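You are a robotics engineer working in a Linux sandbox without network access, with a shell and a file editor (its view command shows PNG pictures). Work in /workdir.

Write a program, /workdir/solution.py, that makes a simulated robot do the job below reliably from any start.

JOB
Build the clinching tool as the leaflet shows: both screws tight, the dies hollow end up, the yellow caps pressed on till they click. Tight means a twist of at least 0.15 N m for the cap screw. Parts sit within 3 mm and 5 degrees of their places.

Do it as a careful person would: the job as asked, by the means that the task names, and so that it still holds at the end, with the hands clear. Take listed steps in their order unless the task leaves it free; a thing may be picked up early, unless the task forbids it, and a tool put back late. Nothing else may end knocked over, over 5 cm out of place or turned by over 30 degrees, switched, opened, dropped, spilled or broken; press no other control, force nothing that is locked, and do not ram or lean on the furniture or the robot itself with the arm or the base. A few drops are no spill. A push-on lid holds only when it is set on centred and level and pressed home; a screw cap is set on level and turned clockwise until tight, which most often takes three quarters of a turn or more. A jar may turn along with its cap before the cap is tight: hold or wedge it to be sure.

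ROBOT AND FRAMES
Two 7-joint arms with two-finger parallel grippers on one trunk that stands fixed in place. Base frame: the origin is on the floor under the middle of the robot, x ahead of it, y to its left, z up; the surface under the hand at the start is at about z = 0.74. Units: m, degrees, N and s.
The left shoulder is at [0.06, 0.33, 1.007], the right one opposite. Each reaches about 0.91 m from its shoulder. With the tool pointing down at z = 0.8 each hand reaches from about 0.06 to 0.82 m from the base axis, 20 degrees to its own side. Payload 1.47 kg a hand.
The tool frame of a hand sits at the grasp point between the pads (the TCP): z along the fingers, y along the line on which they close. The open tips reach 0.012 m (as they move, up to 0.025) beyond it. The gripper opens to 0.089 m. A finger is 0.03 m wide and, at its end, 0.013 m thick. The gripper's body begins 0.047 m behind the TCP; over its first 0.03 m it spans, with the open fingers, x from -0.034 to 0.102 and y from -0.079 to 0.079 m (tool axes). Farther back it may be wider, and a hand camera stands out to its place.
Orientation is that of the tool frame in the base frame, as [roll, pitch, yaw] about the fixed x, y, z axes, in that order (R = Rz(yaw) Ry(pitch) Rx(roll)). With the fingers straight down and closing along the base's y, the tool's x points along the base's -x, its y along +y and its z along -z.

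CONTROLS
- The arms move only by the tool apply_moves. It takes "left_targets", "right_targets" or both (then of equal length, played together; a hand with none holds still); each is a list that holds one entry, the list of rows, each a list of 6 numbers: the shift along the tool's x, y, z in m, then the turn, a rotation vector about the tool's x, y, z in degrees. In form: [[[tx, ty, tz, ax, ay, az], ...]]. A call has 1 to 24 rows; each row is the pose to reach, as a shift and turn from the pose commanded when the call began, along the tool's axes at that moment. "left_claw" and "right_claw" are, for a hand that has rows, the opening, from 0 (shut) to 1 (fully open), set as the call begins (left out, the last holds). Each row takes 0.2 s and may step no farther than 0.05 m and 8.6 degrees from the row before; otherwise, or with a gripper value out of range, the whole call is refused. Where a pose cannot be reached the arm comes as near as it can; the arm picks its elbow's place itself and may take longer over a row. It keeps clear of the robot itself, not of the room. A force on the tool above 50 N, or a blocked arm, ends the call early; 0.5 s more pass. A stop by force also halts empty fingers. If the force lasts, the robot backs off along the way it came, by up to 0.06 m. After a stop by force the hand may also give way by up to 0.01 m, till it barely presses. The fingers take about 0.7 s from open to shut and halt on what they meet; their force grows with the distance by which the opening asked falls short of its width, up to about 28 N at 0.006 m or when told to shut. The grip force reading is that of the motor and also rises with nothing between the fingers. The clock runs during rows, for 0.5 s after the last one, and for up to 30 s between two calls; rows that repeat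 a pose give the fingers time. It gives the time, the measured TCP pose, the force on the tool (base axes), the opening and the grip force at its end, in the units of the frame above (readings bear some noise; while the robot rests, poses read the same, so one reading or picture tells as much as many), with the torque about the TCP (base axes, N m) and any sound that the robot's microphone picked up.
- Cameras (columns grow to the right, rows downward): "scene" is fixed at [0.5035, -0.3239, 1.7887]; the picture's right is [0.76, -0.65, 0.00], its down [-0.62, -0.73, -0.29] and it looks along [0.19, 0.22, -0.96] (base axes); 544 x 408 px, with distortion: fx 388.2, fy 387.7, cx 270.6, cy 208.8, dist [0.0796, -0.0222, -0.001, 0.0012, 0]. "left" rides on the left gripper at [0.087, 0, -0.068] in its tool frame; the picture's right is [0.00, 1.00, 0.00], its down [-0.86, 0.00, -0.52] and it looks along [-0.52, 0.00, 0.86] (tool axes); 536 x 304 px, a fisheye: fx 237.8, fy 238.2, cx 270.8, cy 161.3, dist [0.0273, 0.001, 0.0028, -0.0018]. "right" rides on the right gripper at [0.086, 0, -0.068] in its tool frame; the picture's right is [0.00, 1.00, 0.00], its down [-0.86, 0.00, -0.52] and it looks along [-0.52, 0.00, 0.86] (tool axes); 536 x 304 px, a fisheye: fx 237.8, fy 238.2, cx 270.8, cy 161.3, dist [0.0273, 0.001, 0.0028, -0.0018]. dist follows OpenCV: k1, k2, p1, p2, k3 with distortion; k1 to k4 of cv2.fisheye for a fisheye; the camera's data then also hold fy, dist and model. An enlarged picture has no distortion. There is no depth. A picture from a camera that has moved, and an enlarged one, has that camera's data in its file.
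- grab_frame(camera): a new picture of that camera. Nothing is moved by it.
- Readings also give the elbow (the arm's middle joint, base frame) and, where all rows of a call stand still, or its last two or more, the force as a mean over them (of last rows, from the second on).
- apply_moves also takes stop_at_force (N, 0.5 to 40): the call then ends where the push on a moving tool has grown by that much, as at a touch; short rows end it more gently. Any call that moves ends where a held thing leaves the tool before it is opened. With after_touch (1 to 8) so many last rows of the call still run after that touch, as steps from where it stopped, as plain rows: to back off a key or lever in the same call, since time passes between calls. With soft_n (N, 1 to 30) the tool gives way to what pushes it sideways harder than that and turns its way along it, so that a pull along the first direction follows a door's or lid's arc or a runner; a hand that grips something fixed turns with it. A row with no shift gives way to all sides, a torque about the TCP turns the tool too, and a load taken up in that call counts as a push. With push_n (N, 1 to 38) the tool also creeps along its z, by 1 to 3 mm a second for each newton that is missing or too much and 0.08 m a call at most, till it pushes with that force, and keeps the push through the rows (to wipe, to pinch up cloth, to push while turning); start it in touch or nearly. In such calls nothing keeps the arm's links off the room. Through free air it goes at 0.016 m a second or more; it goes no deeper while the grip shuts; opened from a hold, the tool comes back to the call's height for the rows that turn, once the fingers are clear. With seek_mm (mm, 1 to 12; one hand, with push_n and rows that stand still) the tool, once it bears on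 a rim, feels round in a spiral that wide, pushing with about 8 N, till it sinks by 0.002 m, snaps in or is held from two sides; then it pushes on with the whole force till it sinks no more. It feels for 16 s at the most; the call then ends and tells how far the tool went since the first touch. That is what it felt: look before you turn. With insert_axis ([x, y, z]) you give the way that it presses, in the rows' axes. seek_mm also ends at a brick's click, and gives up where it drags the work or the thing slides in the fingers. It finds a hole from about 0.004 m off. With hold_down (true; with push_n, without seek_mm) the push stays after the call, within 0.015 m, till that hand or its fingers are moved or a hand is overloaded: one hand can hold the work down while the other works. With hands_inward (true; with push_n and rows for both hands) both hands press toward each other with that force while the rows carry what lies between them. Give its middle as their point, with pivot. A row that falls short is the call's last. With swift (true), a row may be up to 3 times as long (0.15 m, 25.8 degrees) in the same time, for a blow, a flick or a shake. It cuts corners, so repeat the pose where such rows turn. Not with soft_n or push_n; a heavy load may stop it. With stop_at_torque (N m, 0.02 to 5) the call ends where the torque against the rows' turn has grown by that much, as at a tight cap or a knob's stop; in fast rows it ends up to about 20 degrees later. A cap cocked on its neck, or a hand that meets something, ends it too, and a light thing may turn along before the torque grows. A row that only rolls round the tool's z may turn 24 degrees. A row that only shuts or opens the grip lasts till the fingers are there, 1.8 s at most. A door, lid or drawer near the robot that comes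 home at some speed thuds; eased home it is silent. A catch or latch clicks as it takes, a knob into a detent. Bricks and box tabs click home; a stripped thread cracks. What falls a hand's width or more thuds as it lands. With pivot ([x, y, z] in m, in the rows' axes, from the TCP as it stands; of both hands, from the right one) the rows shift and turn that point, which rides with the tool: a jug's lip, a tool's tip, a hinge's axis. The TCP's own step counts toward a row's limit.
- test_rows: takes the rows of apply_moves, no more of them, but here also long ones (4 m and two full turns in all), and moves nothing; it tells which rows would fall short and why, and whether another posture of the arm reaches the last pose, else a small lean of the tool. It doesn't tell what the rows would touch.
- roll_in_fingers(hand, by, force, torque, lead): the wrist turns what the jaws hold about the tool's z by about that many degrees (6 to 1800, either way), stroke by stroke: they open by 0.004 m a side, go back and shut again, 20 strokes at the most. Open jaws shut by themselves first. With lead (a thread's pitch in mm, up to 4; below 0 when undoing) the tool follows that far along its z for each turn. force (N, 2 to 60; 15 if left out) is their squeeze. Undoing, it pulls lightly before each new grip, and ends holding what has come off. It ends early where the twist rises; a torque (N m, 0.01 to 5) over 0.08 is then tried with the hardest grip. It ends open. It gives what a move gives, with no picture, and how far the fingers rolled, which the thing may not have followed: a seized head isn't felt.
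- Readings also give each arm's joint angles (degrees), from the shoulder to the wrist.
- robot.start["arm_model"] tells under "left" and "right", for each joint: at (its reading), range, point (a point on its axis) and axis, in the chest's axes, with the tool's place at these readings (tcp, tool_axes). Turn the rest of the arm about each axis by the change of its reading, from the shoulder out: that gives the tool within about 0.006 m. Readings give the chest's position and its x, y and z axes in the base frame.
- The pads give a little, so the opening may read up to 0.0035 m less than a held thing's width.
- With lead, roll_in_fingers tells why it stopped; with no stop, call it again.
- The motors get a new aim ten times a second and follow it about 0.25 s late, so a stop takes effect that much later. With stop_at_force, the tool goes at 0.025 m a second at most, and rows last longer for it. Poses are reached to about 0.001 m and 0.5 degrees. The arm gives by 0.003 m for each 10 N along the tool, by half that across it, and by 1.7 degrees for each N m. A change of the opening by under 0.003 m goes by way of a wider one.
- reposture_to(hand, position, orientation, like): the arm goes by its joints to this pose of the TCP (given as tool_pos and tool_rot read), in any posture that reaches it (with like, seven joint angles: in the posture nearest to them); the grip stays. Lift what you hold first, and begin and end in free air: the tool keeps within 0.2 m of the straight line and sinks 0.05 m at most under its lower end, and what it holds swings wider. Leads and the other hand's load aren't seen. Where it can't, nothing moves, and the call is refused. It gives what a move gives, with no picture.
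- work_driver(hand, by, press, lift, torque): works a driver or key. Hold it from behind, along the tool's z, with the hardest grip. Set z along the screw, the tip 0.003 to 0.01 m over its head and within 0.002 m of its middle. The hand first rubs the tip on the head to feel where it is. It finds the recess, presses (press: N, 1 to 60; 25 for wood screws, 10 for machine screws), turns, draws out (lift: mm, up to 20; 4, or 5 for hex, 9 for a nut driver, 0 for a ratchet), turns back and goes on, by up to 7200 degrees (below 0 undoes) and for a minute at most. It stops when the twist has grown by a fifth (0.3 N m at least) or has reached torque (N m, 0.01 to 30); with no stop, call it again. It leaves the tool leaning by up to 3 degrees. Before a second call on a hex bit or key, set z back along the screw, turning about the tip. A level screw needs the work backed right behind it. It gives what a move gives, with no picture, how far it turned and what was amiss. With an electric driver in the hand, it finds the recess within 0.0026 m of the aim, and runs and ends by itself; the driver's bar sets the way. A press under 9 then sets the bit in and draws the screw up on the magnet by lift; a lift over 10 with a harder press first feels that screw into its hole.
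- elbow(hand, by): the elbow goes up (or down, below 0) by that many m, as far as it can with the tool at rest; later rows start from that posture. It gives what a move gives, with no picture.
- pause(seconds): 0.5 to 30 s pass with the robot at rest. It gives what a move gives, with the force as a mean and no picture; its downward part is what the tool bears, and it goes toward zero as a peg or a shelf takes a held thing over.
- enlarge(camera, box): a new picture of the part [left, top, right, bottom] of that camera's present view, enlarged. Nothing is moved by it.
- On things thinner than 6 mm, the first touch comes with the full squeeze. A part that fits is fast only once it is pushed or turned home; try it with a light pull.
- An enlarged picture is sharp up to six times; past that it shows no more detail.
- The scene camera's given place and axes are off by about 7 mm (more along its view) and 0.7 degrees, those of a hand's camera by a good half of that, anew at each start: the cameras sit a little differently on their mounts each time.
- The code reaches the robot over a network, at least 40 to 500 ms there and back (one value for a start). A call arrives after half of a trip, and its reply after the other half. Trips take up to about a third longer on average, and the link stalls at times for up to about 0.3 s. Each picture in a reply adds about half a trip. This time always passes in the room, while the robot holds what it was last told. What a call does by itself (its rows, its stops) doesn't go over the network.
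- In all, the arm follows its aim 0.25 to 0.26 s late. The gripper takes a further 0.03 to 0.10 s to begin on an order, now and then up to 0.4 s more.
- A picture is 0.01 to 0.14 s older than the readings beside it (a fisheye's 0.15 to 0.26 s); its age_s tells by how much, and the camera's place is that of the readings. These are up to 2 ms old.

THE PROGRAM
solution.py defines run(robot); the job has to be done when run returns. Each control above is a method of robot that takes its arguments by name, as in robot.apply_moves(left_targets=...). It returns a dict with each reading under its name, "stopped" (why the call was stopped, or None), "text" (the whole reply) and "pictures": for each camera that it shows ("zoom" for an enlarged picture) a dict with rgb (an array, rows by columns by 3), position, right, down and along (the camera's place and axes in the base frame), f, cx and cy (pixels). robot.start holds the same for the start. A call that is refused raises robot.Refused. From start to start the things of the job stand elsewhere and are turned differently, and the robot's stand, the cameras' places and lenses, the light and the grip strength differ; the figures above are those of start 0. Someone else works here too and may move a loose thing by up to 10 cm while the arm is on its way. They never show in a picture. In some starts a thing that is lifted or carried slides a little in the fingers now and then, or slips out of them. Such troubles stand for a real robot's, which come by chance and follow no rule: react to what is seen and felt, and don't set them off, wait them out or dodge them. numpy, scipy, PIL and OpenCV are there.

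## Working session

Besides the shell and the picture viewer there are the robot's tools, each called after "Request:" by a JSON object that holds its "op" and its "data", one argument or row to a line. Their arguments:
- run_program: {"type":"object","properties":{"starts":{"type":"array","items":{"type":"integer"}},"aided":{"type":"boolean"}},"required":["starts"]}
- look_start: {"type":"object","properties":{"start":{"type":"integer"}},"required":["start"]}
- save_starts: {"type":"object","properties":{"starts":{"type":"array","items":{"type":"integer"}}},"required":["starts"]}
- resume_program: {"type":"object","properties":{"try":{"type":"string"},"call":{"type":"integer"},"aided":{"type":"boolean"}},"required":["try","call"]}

Start 0 reads:
clock: 0.0
left_tool_pos: [0.3877, 0.0548, 1.0956]
left_tool_rot: [180.0, 0.0, -180.0]
left_wrist_force: [0.3, -0.4, -0.1]
left_ft_torque: [0.0, 0.01, -0.01]
left_finger_gap: 0.0888
left_grasp_force: 0.1
left_joint angles: [37.1, -9.7, 2.6, 106.2, 0.4, 83.4, -140.4]
left_elbow: [0.0604, 0.3262, 1.3039]
right_tool_pos: [0.4806, -0.2913, 1.0347]
right_tool_rot: [180.0, 0.0, 180.0]
right_wrist_force: [0.2, 0.4, -0.3]
right_ft_torque: [-0.01, 0.02, 0.0]
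right_finger_gap: 0.089
right_grasp_force: 0.1
right_joint angles: [67.9, -20.4, -54.1, 116.9, -16.9, 76.0, -160.2]
right_elbow: [0.0731, -0.4159, 1.2912]
chest position: [0.0001, 0.0, 1.0068]
chest axes: [[1.0, -0.0002, 0.0], [0.0002, 1.0, 0.0], [0.0, 0.0, 1.0]]
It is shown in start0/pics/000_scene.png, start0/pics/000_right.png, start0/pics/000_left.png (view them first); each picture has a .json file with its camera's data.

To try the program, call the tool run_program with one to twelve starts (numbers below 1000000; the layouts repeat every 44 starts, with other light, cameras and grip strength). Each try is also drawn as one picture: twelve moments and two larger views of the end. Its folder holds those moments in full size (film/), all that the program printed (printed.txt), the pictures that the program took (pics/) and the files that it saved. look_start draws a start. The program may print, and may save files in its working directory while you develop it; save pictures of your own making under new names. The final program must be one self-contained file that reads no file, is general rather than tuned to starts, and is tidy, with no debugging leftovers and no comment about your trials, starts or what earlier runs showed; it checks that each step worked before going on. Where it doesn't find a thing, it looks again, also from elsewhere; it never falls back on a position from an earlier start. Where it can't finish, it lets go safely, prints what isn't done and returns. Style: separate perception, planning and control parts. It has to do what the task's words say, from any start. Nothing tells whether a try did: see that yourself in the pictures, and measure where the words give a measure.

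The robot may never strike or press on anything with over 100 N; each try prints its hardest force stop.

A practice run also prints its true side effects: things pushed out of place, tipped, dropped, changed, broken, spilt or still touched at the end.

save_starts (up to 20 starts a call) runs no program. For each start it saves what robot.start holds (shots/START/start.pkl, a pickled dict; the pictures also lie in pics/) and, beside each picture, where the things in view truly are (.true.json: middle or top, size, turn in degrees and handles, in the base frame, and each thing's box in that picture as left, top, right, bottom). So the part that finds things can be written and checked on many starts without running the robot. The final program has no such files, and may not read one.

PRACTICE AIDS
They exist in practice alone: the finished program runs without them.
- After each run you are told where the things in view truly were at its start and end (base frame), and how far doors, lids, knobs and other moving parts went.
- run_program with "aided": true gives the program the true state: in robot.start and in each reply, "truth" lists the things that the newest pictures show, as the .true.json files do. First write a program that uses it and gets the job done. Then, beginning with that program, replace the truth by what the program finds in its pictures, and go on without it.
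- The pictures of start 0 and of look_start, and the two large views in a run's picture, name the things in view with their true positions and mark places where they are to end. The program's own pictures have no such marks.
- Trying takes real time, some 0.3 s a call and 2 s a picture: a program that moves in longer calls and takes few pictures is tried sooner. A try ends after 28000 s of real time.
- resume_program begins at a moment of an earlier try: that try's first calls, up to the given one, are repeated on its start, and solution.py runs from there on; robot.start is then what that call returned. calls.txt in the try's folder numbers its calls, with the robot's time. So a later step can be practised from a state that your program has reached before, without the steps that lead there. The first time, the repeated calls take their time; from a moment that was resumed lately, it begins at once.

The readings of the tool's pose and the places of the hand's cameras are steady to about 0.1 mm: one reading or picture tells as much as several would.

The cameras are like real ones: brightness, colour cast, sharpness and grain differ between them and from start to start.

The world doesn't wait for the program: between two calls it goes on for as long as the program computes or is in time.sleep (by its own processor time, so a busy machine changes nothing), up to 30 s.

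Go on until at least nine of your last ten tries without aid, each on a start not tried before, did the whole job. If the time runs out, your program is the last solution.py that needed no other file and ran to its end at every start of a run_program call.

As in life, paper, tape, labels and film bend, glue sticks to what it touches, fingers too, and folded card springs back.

```bash
cd /workdir; ls -laR . | head -50; cat start0/pics/*.json; nproc; free -g; python3 -V; pip list 2>/dev/null
```

```text
.:
total 16
drwxr-xr-x  4 agent agent 4096 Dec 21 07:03 .
drwxr-xr-x 22 root  root  4096 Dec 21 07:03 ..
drwxr-xr-x  2 agent agent 4096 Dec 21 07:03 pics
drwxr-xr-x  3 agent agent 4096 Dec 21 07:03 start0

./pics:
total 8
drwxr-xr-x 2 agent agent 4096 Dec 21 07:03 .
drwxr-xr-x 4 agent agent 4096 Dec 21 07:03 ..

./start0:
total 12
drwxr-xr-x 3 agent agent 4096 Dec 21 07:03 .
drwxr-xr-x 4 agent agent 4096 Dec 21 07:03 ..
drwxr-xr-x 2 agent agent 4096 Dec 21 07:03 pics

./start0/pics:
total 748
drwxr-xr-x 2 agent agent   4096 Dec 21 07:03 .
drwxr-xr-x 3 agent agent   4096 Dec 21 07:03 ..
-rw-r--r-- 1 agent agent    267 Jan  1  1970 000_left.json
-rw-r--r-- 1 agent agent 218324 Jan  1  1970 000_left.png
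-rw-r--r-- 1 agent agent    271 Jan  1  1970 000_right.json
-rw-r--r-- 1 agent agent 217093 Jan  1  1970 000_right.png
-rw-r--r-- 1 agent agent    276 Jan  1  1970 000_scene.json
-rw-r--r-- 1 agent agent 302902 Jan  1  1970 000_scene.png
{"position": [0.3011, 0.0561, 1.1636], "right": [-0.0002, 1.0, 0.0004], "down": [0.8561, 0.0, 0.5169], "along": [0.5169, 0.0005, -0.8561], "f": 237.8, "cx": 270.8, "cy": 161.3, "fy": 238.2, "dist": [0.0273, 0.001, 0.0028, -0.0018], "model": "fisheye", "age_s": 0.213}{"position": [0.3939, -0.2916, 1.1026], "right": [-0.0007, 1.0, 0.0009], "down": [0.8563, 0.0001, 0.5165], "along": [0.5165, 0.0011, -0.8563], "f": 237.8, "cx": 270.8, "cy": 161.3, "fy": 238.2, "dist": [0.0273, 0.001, 0.0028, -0.0018], "model": "fisheye", "age_s": 0.254}{"position": [0.5035, -0.3239, 1.7887], "right": [0.7614, -0.6483, 0.0], "down": [-0.6207, -0.729, -0.2887], "along": [0.1872, 0.2198, -0.9574], "f": 388.2, "cx": 270.6, "cy": 208.8, "fy": 387.7, "dist": [0.0796, -0.0222, -0.001, 0.0012, 0], "model": "radial", "age_s": 0.093}2
               total        used        free      shared  buff/cache   available
Mem:               3           0           3           0           0           3
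Swap:              0           0           0
Python 3.13.15
```

View /workdir/start0/pics/000_scene.png

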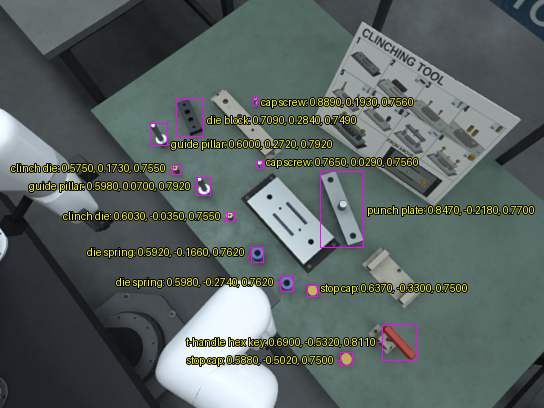

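View /workdir/start0/pics/000_right.png

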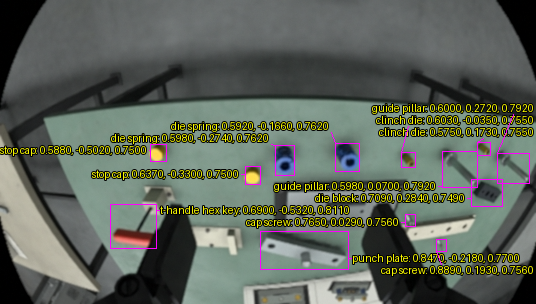

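View /workdir/start0/pics/000_left.png

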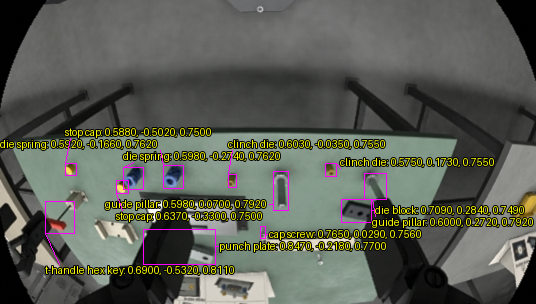

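Request:
{"op": "save_starts", "data": {
  "starts": [0,1,2,3,4,5,6,7,8,9,10,11,12,13,14,15,16,17,18,19]
}}

```text
shots/0: start.pkl, pics/000_scene.true.json, pics/000_right.true.json, pics/000_left.true.json
shots/1: start.pkl, pics/000_scene.true.json, pics/000_right.true.json, pics/000_left.true.json
shots/2: start.pkl, pics/000_scene.true.json, pics/000_right.true.json, pics/000_left.true.json
shots/3: start.pkl, pics/000_scene.true.json, pics/000_right.true.json, pics/000_left.true.json
shots/4: start.pkl, pics/000_scene.true.json, pics/000_right.true.json, pics/000_left.true.json
shots/5: start.pkl, pics/000_scene.true.json, pics/000_right.true.json, pics/000_left.true.json
shots/6: start.pkl, pics/000_scene.true.json, pics/000_right.true.json, pics/000_left.true.json
shots/7: start.pkl, pics/000_scene.true.json, pics/000_right.true.json, pics/000_left.true.json
shots/8: start.pkl, pics/000_scene.true.json, pics/000_right.true.json, pics/000_left.true.json
shots/9: start.pkl, pics/000_scene.true.json, pics/000_right.true.json, pics/000_left.true.json
shots/10: start.pkl, pics/000_scene.true.json, pics/000_right.true.json, pics/000_left.true.json
shots/11: start.pkl, pics/000_scene.true.json, pics/000_right.true.json, pics/000_left.true.json
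shots/12: start.pkl, pics/000_scene.true.json, pics/000_right.true.json, pics/000_left.true.json
shots/13: start.pkl, pics/000_scene.true.json, pics/000_right.true.json, pics/000_left.true.json
shots/14: start.pkl, pics/000_scene.true.json, pics/000_right.true.json, pics/000_left.true.json
shots/15: start.pkl, pics/000_scene.true.json, pics/000_right.true.json, pics/000_left.true.json
shots/16: start.pkl, pics/000_scene.true.json, pics/000_right.true.json, pics/000_left.true.json
shots/17: start.pkl, pics/000_scene.true.json, pics/000_right.true.json, pics/000_left.true.json
shots/18: start.pkl, pics/000_scene.true.json, pics/000_right.true.json, pics/000_left.true.json
shots/19: start.pkl, pics/000_scene.true.json, pics/000_right.true.json, pics/000_left.true.json
```

```bash
cd /workdir; cat > solution.py <<'EOF'
import pickle
def run(robot):
    print(robot.start.keys())
    for k,v in robot.start.items():
        if k!='pictures': print(k, v)
    for box in [[310,15,525,210],[330,35,420,110],[400,60,500,135],[315,80,405,150],[380,110,480,200],[235,165,345,275],[140,85,230,155],[200,85,290,165],[310,165,400,250],[350,240,440,310],[330,310,420,380],[160,155,250,225],[240,235,330,305]]:
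        r=robot.enlarge(camera='scene',box=box)
    print(r.keys(), r['text'])
    print({k:(v if k!='rgb' else v.shape) for k,v in r['pictures']['zoom'].items()})
EOF
```

```text
(no output)
```

Request:
{"op": "run_program", "data": {
  "starts": [0],
  "aided": true
}}

```text
start 0: the program ran to its end; ended at 3 s after 13 calls; force stops 0; side effects: none; picture: runs/002_start0/film.png
truly, at the start (base frame, m): die block middle [0.709, 0.284, 0.749], turned -107.0 degrees; clinch die middle [0.575, 0.173, 0.755], turned -177.0 degrees; guide pillar middle [0.598, 0.07, 0.792], turned 39.0 degrees; die spring middle [0.598, -0.274, 0.762], turned 130.0 degrees; clinch die middle [0.603, -0.035, 0.755], turned -15.0 degrees; guide pillar middle [0.6, 0.272, 0.792], turned 131.0 degrees; die spring middle [0.592, -0.166, 0.762], turned -144.0 degrees; punch plate middle [0.847, -0.218, 0.77], turned 67.0 degrees; cap screw middle [0.889, 0.193, 0.756], turned -172.0 degrees; stop cap middle [0.637, -0.33, 0.75], turned -5.0 degrees; cap screw middle [0.765, 0.029, 0.756], turned -69.0 degrees; stop cap middle [0.588, -0.502, 0.75], turned 59.0 degrees; t-handle hex key middle [0.69, -0.532, 0.811], turned -90.0 degrees
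truly, at the end (base frame, m): die block middle [0.709, 0.284, 0.749], turned -107.0 degrees; clinch die middle [0.575, 0.173, 0.755], turned -177.0 degrees; guide pillar middle [0.598, 0.07, 0.792], turned 39.0 degrees; die spring middle [0.598, -0.274, 0.762], turned 130.0 degrees; clinch die middle [0.603, -0.035, 0.755], turned -15.0 degrees; guide pillar middle [0.6, 0.272, 0.792], turned 131.0 degrees; die spring middle [0.592, -0.166, 0.762], turned -144.0 degrees; punch plate middle [0.847, -0.218, 0.77], turned 67.0 degrees; cap screw middle [0.889, 0.193, 0.756], turned -172.0 degrees; stop cap middle [0.637, -0.33, 0.75], turned -5.0 degrees; cap screw middle [0.765, 0.029, 0.756], turned -69.0 degrees; stop cap middle [0.588, -0.502, 0.75], turned 59.0 degrees; t-handle hex key middle [0.69, -0.532, 0.811], turned -90.0 degrees
tilt': 0, 'foot_top_z': [0.74, 0.772]}, {'name': 'stop cap', 'centre': [0.637, -0.33, 0.75], 'size': [0.026, 0.026, 0.02], 'yaw': -5.0, 'tilt': 0, 'foot_top_z': [0.74, 0.76]}, {'name': 'cap screw', 'centre': [0.765, 0.029, 0.756], 'size': [0.013, 0.013, 0.032], 'yaw': -69.0, 'tilt': 0, 'foot_top_z': [0.74, 0.772]}, {'name': 'stop cap', 'centre': [0.588, -0.502, 0.75], 'size': [0.026, 0.026, 0.02], 'yaw': 59.0, 'tilt': 0, 'foot_top_z': [0.74, 0.76]}, {'name': 't-handle hex key', 'centre': [0.69, -0.532, 0.811], 'size': [0.084, 0.018, 0.134], 'yaw': -90.0, 'tilt': 1, 'foot_top_z': [0.743, 0.879]}]
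arm_model {'left': {'at': [37.12, -9.67, 2.58, 106.25, 0.45, 83.4, -140.41], 'range': [[-175.0, 175.0], [-116.0, 118.0], [-175.0, 175.0], [-3.0, 181.0], [-175.0, 175.0], [-95.0, 178.0], [-175.0, 175.0]], 'point': [[0.06, 0.33, 0.0], [0.06, 0.33, 0.0], [0.0208, 0.3597, 0.2888], [0.0606, 0.3266, 0.2976], [0.3291, 0.1035, 0.3353], [0.3291, 0.1035, 0.3353], [0.3877, 0.0551, 0.2384]], 'axis': [[0.0, 0.0, -1.0], [0.6036, 0.7973, 0.0], [0.1339, -0.1014, -0.9858], [0.6383, 0.7698, 0.0076], [-0.7653, 0.6334, 0.1147], [0.6376, 0.7704, -0.0002], [-0.0001, 0.0003, 1.0]], 'slides': [False, False, False, False, False, False, False], 'tcp': [0.3877, 0.055, 0.0886], 'tool_axes': [[-1.0, 0.0004, -0.0001], [0.0004, 1.0, -0.0003], [0.0001, -0.0003, -1.0]]}, 'right': {'at': [67.88, -20.42, -54.13, 116.9, -16.94, 76.01, -160.24], 'range': [[-175.0, 175.0], [-116.0, 118.0], [-175.0, 175.0], [-3.0, 181.0], [-175.0, 175.0], [-95.0, 178.0], [-175.0, 175.0]], 'point': [[0.06, -0.33, 0.0], [0.06, -0.33, 0.0], [0.0215, -0.4247, 0.2746], [0.0718, -0.414, 0.2853], [0.4091, -0.3169, 0.2745], [0.4091, -0.3169, 0.2745], [0.4806, -0.2912, 0.1775]], 'axis': [[0.0, 0.0, 1.0], [-0.9264, 0.3765, 0.0], [-0.1314, -0.3232, 0.9372], [-0.257, 0.9241, 0.2827], [0.9133, 0.3279, -0.2417], [-0.3379, 0.9412, 0.0001], [0.0, 0.0001, -1.0]], 'slides': [False, False, False, False, False, False, False], 'tcp': [0.4806, -0.2912, 0.0277], 'tool_axes': [[-1.0, 0.0003, 0.0], [0.0003, 1.0, 0.0001], [0.0, 0.0001, -1.0]]}}
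dict_keys(['stopped', 'text', '5.88 times; it has an f, cx and cy of its own', 'truth', 'pictures']) 5.88 times; it has an f, cx and cy of its own
{'position': array([ 0.5035, -0.3239,  1.7887]), 'right': array([ 0.7614, -0.6483,  0.    ]), 'down': array([-0.6207, -0.729 , -0.2887]), 'along': array([ 0.1872,  0.2198, -0.9574]), 'f': 2281.0, 'cx': 187.9, 'cy': -154.0, 'age_s': 0.061, 'rgb': (410, 544, 3)}
```

```bash
cd /workdir; ls -R runs | head -80; cat runs/002_start0/printed.txt | cut -c1-3000; cat runs/002_start0/calls.txt
```

```text
runs:
002_start0

runs/002_start0:
calls.txt
film
film.png
pics
printed.txt
solution.py

runs/002_start0/film:
00_0s.png
01_0s.png
02_0s.png
03_0s.png
04_0s.png
05_0s.png
06_3s.png
07_3s.png
08_3s.png
09_3s.png
10_3s.png
11_3s.png

runs/002_start0/pics:
000_left.json
000_left.png
000_right.json
000_right.png
000_scene.json
000_scene.png
001_zoom.json
001_zoom.png
002_zoom.json
002_zoom.png
003_zoom.json
003_zoom.png
004_zoom.json
004_zoom.png
005_zoom.json
005_zoom.png
006_zoom.json
006_zoom.png
007_zoom.json
007_zoom.png
008_zoom.json
008_zoom.png
009_zoom.json
009_zoom.png
010_zoom.json
010_zoom.png
011_zoom.json
011_zoom.png
012_zoom.json
012_zoom.png
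013_zoom.json
013_zoom.png
dict_keys(['stopped', 'text', 'clock', 'left_tool_pos', 'left_tool_rot', 'left_wrist_force', 'left_ft_torque', 'left_finger_gap', 'left_grasp_force', 'left_joint angles', 'left_elbow', 'right_tool_pos', 'right_tool_rot', 'right_wrist_force', 'right_ft_torque', 'right_finger_gap', 'right_grasp_force', 'right_joint angles', 'right_elbow', 'chest position', 'chest axes', 'truth', 'pictures', 'arm_model'])
stopped None
text clock: 0.0
left_tool_pos: [0.3877, 0.0548, 1.0956]
left_tool_rot: [180.0, 0.0, -180.0]
left_wrist_force: [0.3, -0.4, -0.1]
left_ft_torque: [0.0, 0.01, -0.01]
left_finger_gap: 0.0888
left_grasp_force: 0.1
left_joint angles: [37.1, -9.7, 2.6, 106.2, 0.4, 83.4, -140.4]
left_elbow: [0.0604, 0.3262, 1.3039]
right_tool_pos: [0.4806, -0.2913, 1.0347]
right_tool_rot: [180.0, 0.0, 180.0]
right_wrist_force: [0.2, 0.4, -0.3]
right_ft_torque: [-0.01, 0.02, 0.0]
right_finger_gap: 0.089
right_grasp_force: 0.1
right_joint angles: [67.9, -20.4, -54.1, 116.9, -16.9, 76.0, -160.2]
right_elbow: [0.0731, -0.4159, 1.2912]
chest position: [0.0001, 0.0, 1.0068]
chest axes: [[1.0, -0.0002, 0.0], [0.0002, 1.0, 0.0], [0.0, 0.0, 1.0]]
clock 0.0
left_tool_pos [0.3877, 0.0548, 1.0956]
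left_tool_rot [180.0, 0.0, -180.0]
left_wrist_force [0.3, -0.4, -0.1]
left_ft_torque [0.0, 0.01, -0.01]
left_finger_gap 0.0888
left_grasp_force 0.1
left_joint angles [37.1, -9.7, 2.6, 106.2, 0.4, 83.4, -140.4]
left_elbow [0.0604, 0.3262, 1.3039]
right_tool_pos [0.4806, -0.2913, 1.0347]
right_tool_rot [180.0, 0.0, 180.0]
right_wrist_force [0.2, 0.4, -0.3]
right_ft_torque [-0.01, 0.02, 0.0]
right_finger_gap 0.089
right_grasp_force 0.1
right_joint angles [67.9, -20.4, -54.1, 116.9, -16.9, 76.0, -160.2]
right_elbow [0.0731, -0.4159, 1.2912]
chest position [0.0001, 0.0, 1.0068]
chest axes [[1.0, -0.0002, 0.0], [0.0002, 1.0, 0.0], [0.0, 0.0, 1.0]]
truth [{'name': 'die block', 'centre': [0.709, 0.284, 0.749], 'size': [0.108, 0.04, 0.018], 'yaw': -107.0, 'tilt': 0, 'foot_top_z': [0.74, 0.758]}, {'name': 'clinch die', 'centre': [0.575, 0.173, 0.755], 'size': [0.016, 0.016, 0.03], 'yaw': -177.0, 'tilt': 0, 'foot_top_z': [0.74, 0.77]}, {'name': 'guide pillar', 'centre': [0.598, 0.07, 0.792], 'size': [0.032, 0.032, 0.104], 'yaw': 39.0, 'tilt': 0, 'foot_top_z': [0.74, 0.844]}, {'name': 'die spring', 'centre': [0.598, -0.274, 0.762], 'size': [0.031, 0.031, 0.044], 'yaw': 130.0, 'tilt': 0, 'foot_top_z': [0.74, 0.784]}, {'name': 'clinch die', 'centre': [0.603, -0.035, 0.755], 'size': [0.016, 0.016, 0.03], 'yaw': -15.0, 'tilt': 0, 'foot_top_z': [0.74, 0.77]}, {'name': 'guide pillar', 'centre': [0.6, 0.272, 0.792], 'size': [0.032, 0.032, 0.104], 'yaw': 131.0, 'tilt': 0, 'foot_top_z': [0.74, 0.844]}, {'name': 'die spring', 'centre': [0.592, -0.166, 0.762], 'size': [0.031, 0.031, 0.044], 'yaw': -144.0, 'tilt': 0, 'foot_top_z': [0.74, 0.784]}, {'name': 'punch plate', 'centre': [0.847, -0.218, 0.77], 'size': [0.208, 0.044, 0.06], 'yaw': 67.0, 'tilt': 0, 'foot_top_z': [0.74, 0.8]}, {'name': 'cap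 screw', 'centre': [0.889, 0.193, 0.756], 'size': [0.013, 0.013, 0.032], 'yaw': -172.0, 'tilt': 0, 'foot_top_z': [0.74, 0.772]}, {'name': 'stop cap', 'centre': [0.637, -0.33, 0.75], 'size': [0.026, 0.026, 0.02], 'yaw': -5.0, 'tilt': 0, 'foot_top_z': [0.74, 0.76]}, {'name': 'cap screw', 'centre': [0.765, 0.029, 0.756], 'size': [0.013, 0.013, 0.032], 'yaw': -69.0, 'tilt': 0, 'foot_top_z': [0.74, 0.772]}, {'name': 'stop cap', 'centre': [0.588, -0.502, 0.75], 'size': [0.026, 0.026, 0.02], 'yaw': 59.0, 'tilt': 0, 'foot_top_z': [0.74, 0.76]}, {'name': 't-handle hex key', 'centre': [0.69, -0.532, 0.811], 'size': [0.084, 0.018, 0.134], 'yaw': -90.0, 'tilt': 1, 'foot_top_z': [0.743, 0.879]}]
arm_model {'left': {'at': [37.12, -9.67, 2.58, 106.25, 0.45, 83.4, -140.41], 'range': [[-175.0, 175.0], [-116.0, 118.0], [-175.0, 175.0], [-3.0, 181.0], [-175.0, 175.0], [-95.0, 178.0], [-175.0, 175.0]], 'point': [[0.06, 0.33, 0.0], [0.06, 0.33, 0.0], [0.0208, 0.3597, 0.2888], [0.0606, 0.3266, 0.2976], [0.3291, 0.1035, 0.3353], [0.3291, 0.1035, 0.3353], [0.3877, 0.0551, 0.2384]], 'axis': [[0.0, 0.0, -1.0], [0.6036, 0.7973, 0.0], [0.1339, -0.1014, -0.9858], [0.6383, 0.7698, 0.0076], [-0.7653, 0.6334, 0.1147], [0.6376, 0.7704, -0.0002], [-0.0001, 0.0003, 1.0]], 'slides': [False, False, False, False, False, False, False], 'tcp': [0.3877, 0.055, 0.0886], 'tool_axes': [[-1.0, 0.0004, -0.0001], [0.0004, 1.0, -0.0003], [0.0001, -0.0003, -1.0]]}, 'right': {'at': [67.88, -20.42, -54.13, 116.9, -16.94, 76.01, -160.24], 'range': [[-175.0, 175.0], [-116.0, 118.0], [-175.0, 175.0], [-3.0, 181.0], [-175.0, 175.0], [-95.0, 178.0], [-175.0, 175.0]], 'point': [[0.06, -0.33, 0.0], [0.06, -0.33, 0.0], [0.0215, -0.4247, 0.2746], [0.0718, -0.414, 0.2853], [0.4091, -0.3169, 0.2745], [0.4091, -0.3169, 0.2745], [0.4806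, -0.2912, 0.1775]], 'axis': [[0.0, 0.0, 1.0], [-0.9264, 0.3765, 0.0], [-0.1314, -0.3232, 0.9372], [-0.257, 0.9241, 0.2827], [0.9133, 0.3279, -0.2417], [-0.3379, 0.9412, 0.0001], [0.0, 0.0001, -1.0]], 'slides': [False, False, False, False, False, False, False], 'tcp': [0.4806, -0.2912, 0.0277], 'tool_axes': [[-1.0, 0.0003, 0.0], [0.0003, 1.0, 0.0001], [0.0, 0.0001, -1.0]]}}
dict_keys(['stopped', 'text', '5.88 times; it has an f, cx and cy of its own', 'truth', 'pictures']) 5.88 times; it has an f, cx and cy of its own
{'position': array([ 0.5035, -0.3239,  1.7887]), 'right': array([ 0.7614, -0.6483,  0.    ]), 'down': array([-0.6207, -0.729 , -0.2887]), 'along': array([ 0.1872,  0.2198, -0.9574]), 'f': 2281.0, 'cx': 187.9, 'cy': -154.0, 'age_s': 0.061, 'rgb': (410, 544, 3)}
1 0.1 s enlarge
2 0.3 s enlarge
3 0.6 s enlarge
4 0.8 s enlarge
5 1.0 s enlarge
6 1.2 s enlarge
7 1.4 s enlarge
8 1.7 s enlarge
9 1.9 s enlarge
10 2.1 s enlarge
11 2.4 s enlarge
12 2.6 s enlarge
13 2.8 s enlarge
```

```bash
cd /workdir; mkdir -p tmp tools; cat > tools/montage.py <<'EOF'
import sys
from PIL import Image, ImageDraw
out=sys.argv[1]; cols=int(sys.argv[2]); sc=float(sys.argv[3]); fs=sys.argv[4:]
ims=[Image.open(f).convert('RGB') for f in fs]
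ims=[i.resize((int(i.width*sc),int(i.height*sc)),Image.LANCZOS) for i in ims]
w=max(i.width for i in ims); h=max(i.height for i in ims)
rows=(len(ims)+cols-1)//cols
M=Image.new('RGB',(w*cols,h*rows))
d=ImageDraw.Draw(M)
for k,i in enumerate(ims):
    M.paste(i,((k%cols)*w,(k//cols)*h)); d.text(((k%cols)*w+2,(k//cols)*h+2),'/'.join(fs[k].split('/')[-3:]).replace('/pics','').replace('.png',''),fill=(255,255,0))
M.save(out)
EOF
P=runs/002_start0/pics; python3 tools/montage.py tmp/a.png 2 1.4 $P/002_zoom.png $P/003_zoom.png $P/004_zoom.png $P/005_zoom.png;  python3 tools/montage.py tmp/b.png 3 1 $P/00[6-9]_zoom.png $P/01*_zoom.png $P/001_zoom.png
```

```text
(no output)
```

View /workdir/tmp/a.png

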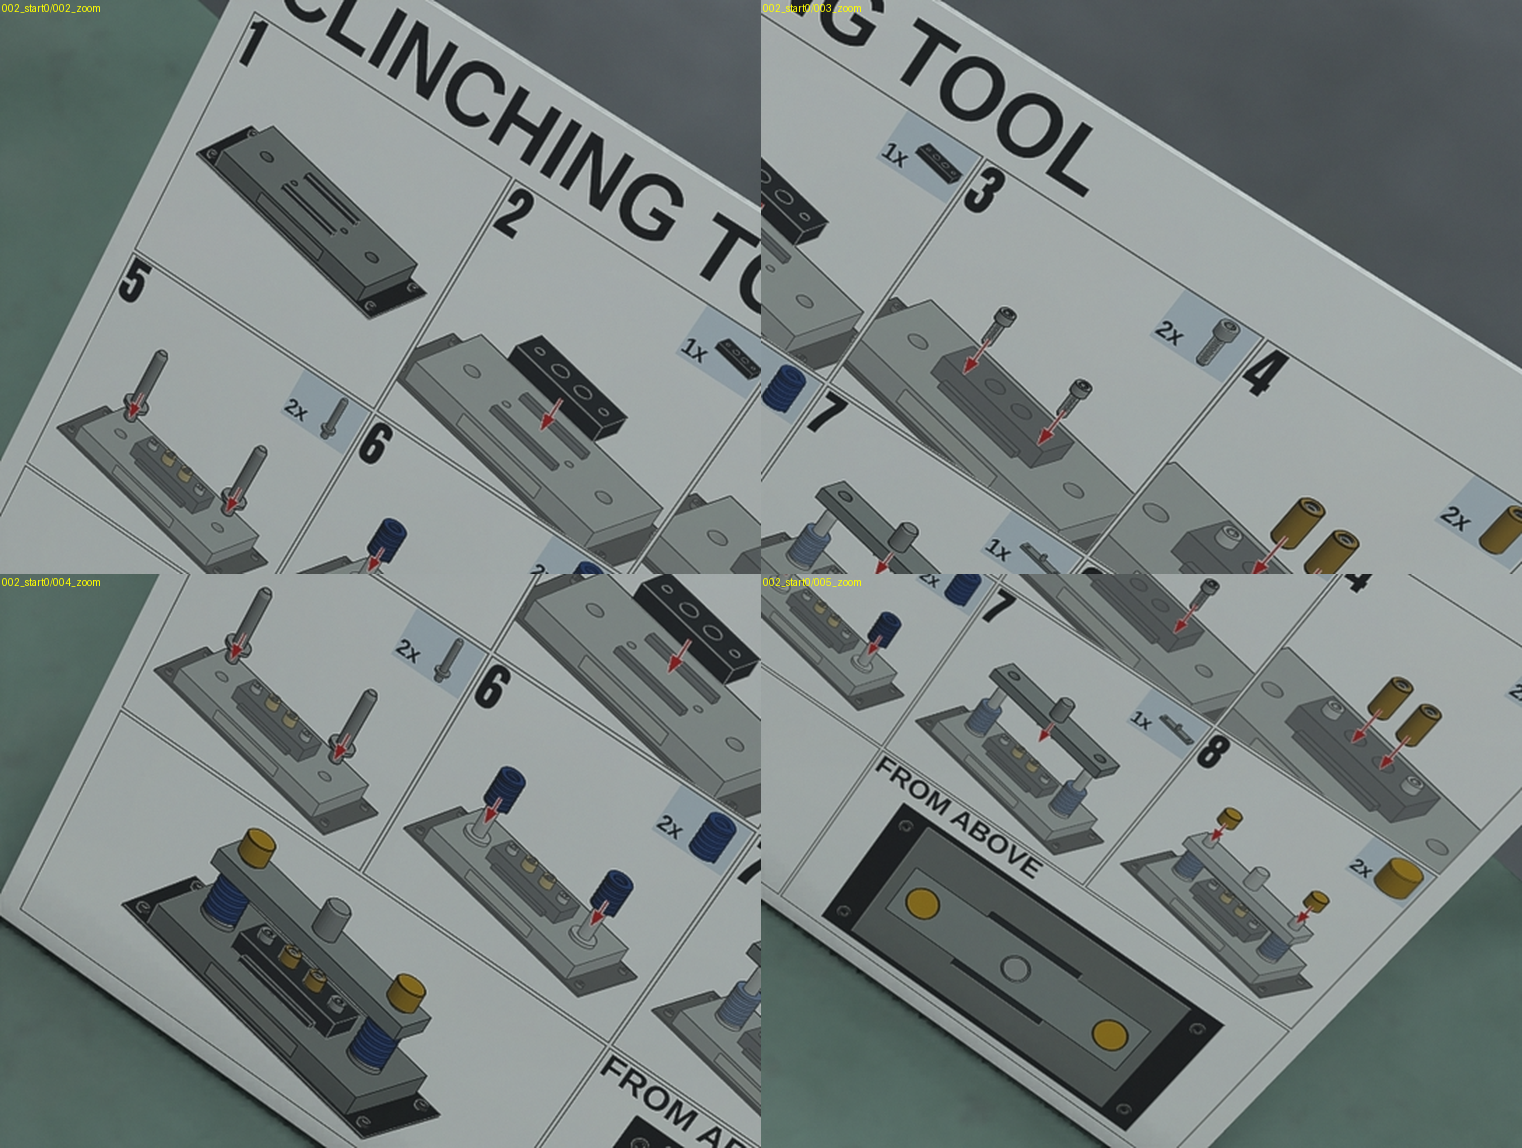

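View /workdir/tmp/b.png

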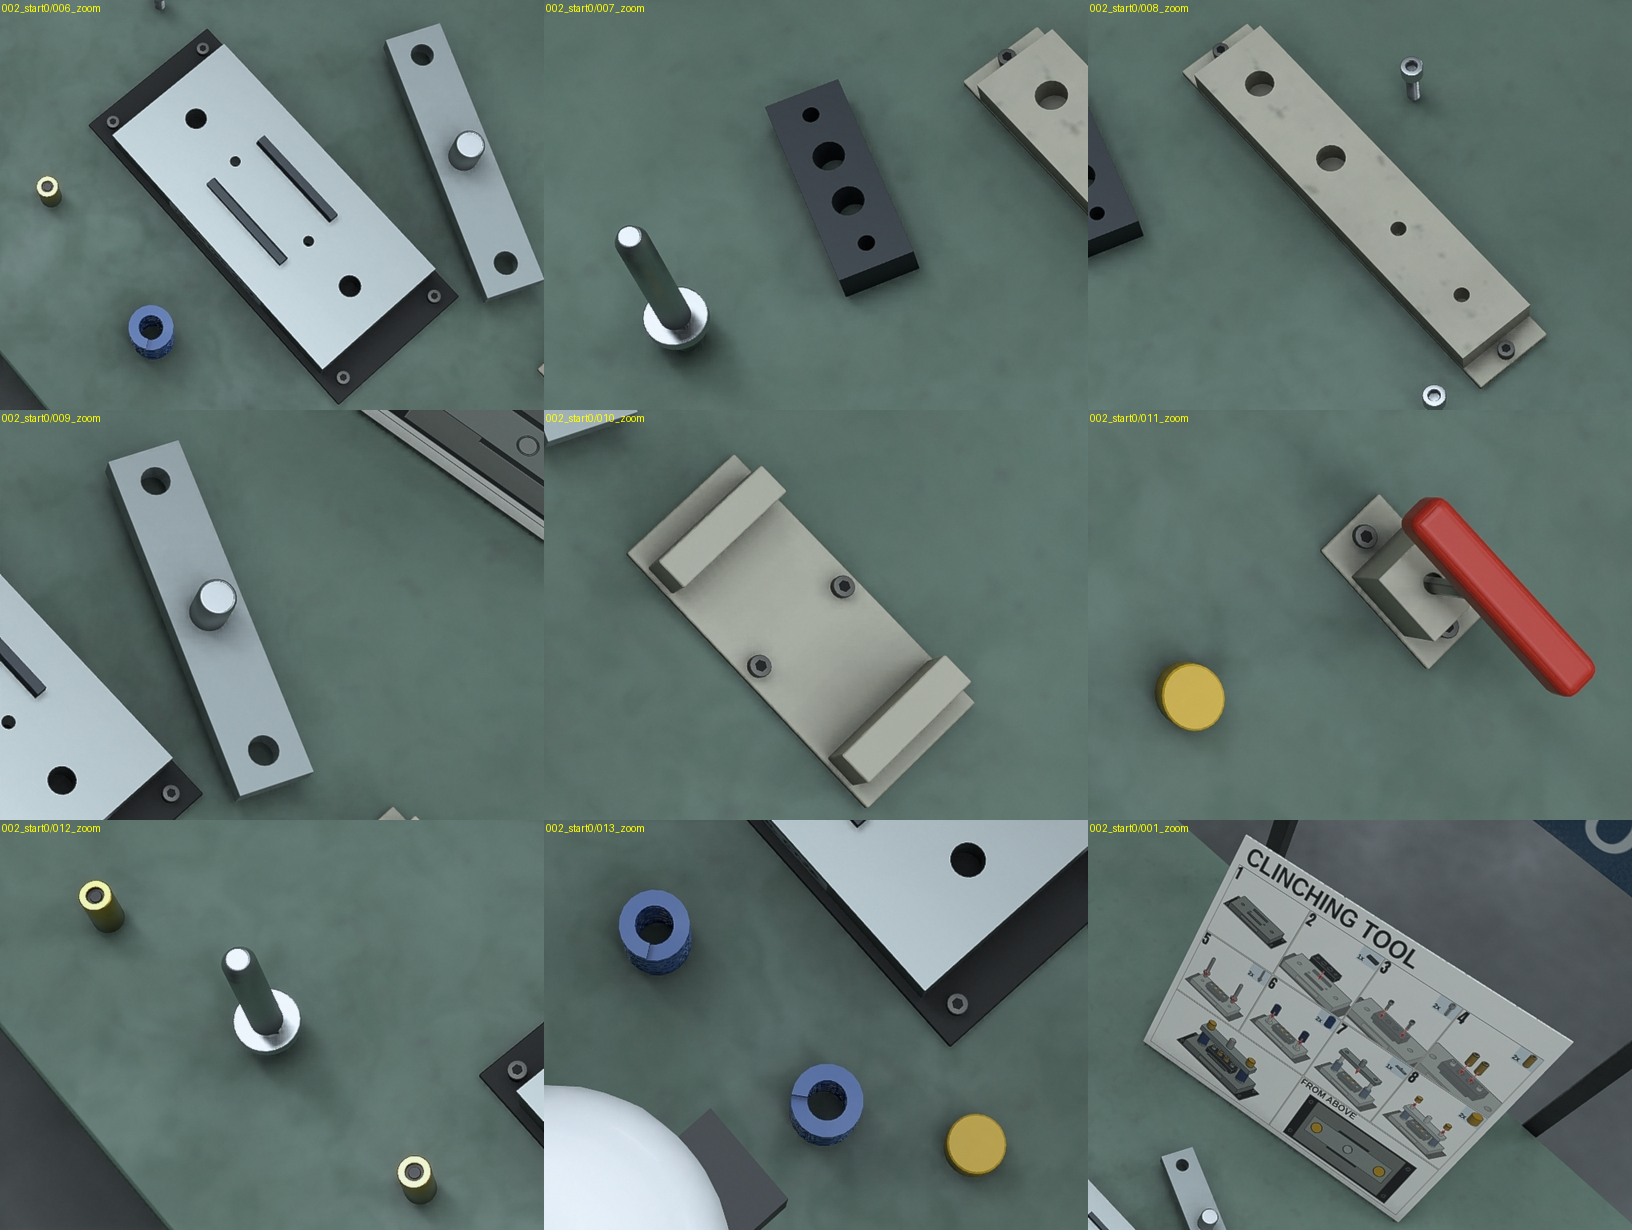

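```bash
cd /workdir; ls shots/1 shots/1/pics; python3 tools/montage.py tmp/a.png 3 1.1 shots/{1,2,3,4,5,6,7,8,9}/pics/000_scene.png; python3 tools/montage.py tmp/b.png 3 1.1 shots/{10,11,12,13,14,15,16,17,18}/pics/000_scene.png; cat shots/1/pics/000_scene.true.json | head -c 1500
```

```text
shots/1:
pics
start.pkl

shots/1/pics:
000_left.json
000_left.png
000_left.true.json
000_right.json
000_right.png
000_right.true.json
000_scene.json
000_scene.png
000_scene.true.json
{"time_s": 0.0, "things": [{"name": "die block", "centre": [0.391, 0.36, 0.749], "size": [0.108, 0.04, 0.018], "yaw": -110.0, "tilt": 0, "foot_top_z": [0.74, 0.758], "box": [231, 263, 283, 291]}, {"name": "clinch die", "centre": [0.37, 0.567, 0.755], "size": [0.016, 0.016, 0.03], "yaw": -67.0, "tilt": 0, "foot_top_z": [0.74, 0.77], "box": [206, 309, 216, 329]}, {"name": "guide pillar", "centre": [0.66, 0.236, 0.792], "size": [0.032, 0.032, 0.104], "yaw": -176.0, "tilt": 0, "foot_top_z": [0.74, 0.844], "box": [181, 200, 193, 241]}, {"name": "die spring", "centre": [0.6, 0.101, 0.762], "size": [0.031, 0.031, 0.044], "yaw": 161.0, "tilt": 0, "foot_top_z": [0.74, 0.784], "box": [229, 211, 241, 230]}, {"name": "clinch die", "centre": [0.692, 0.339, 0.755], "size": [0.016, 0.016, 0.03], "yaw": 44.0, "tilt": 0, "foot_top_z": [0.74, 0.77], "box": [146, 239, 154, 253]}, {"name": "guide pillar", "centre": [0.345, 0.157, 0.792], "size": [0.032, 0.032, 0.104], "yaw": 43.0, "tilt": 0, "foot_top_z": [0.74, 0.844], "box": [309, 210, 322, 253]}, {"name": "die spring", "centre": [0.5, -0.223, 0.762], "size": [0.031, 0.031, 0.044], "yaw": 141.0, "tilt": 0, "foot_top_z": [0.74, 0.784], "box": [312, 189, 322, 205]}, {"name": "punch plate", "centre": [0.455, -0.042, 0.776], "size": [0.208, 0.044, 0.06], "yaw": -58.0, "tilt":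 12, "foot_top_z": [0.726, 0.825], "box": [294, 198, 321, 222]}, {"name": "cap screw", "centre": [0.6, 0.404, 0.755], "size": [0.013, 0.013, 0.032], "yaw": -58.0, "tilt": 33, 
```

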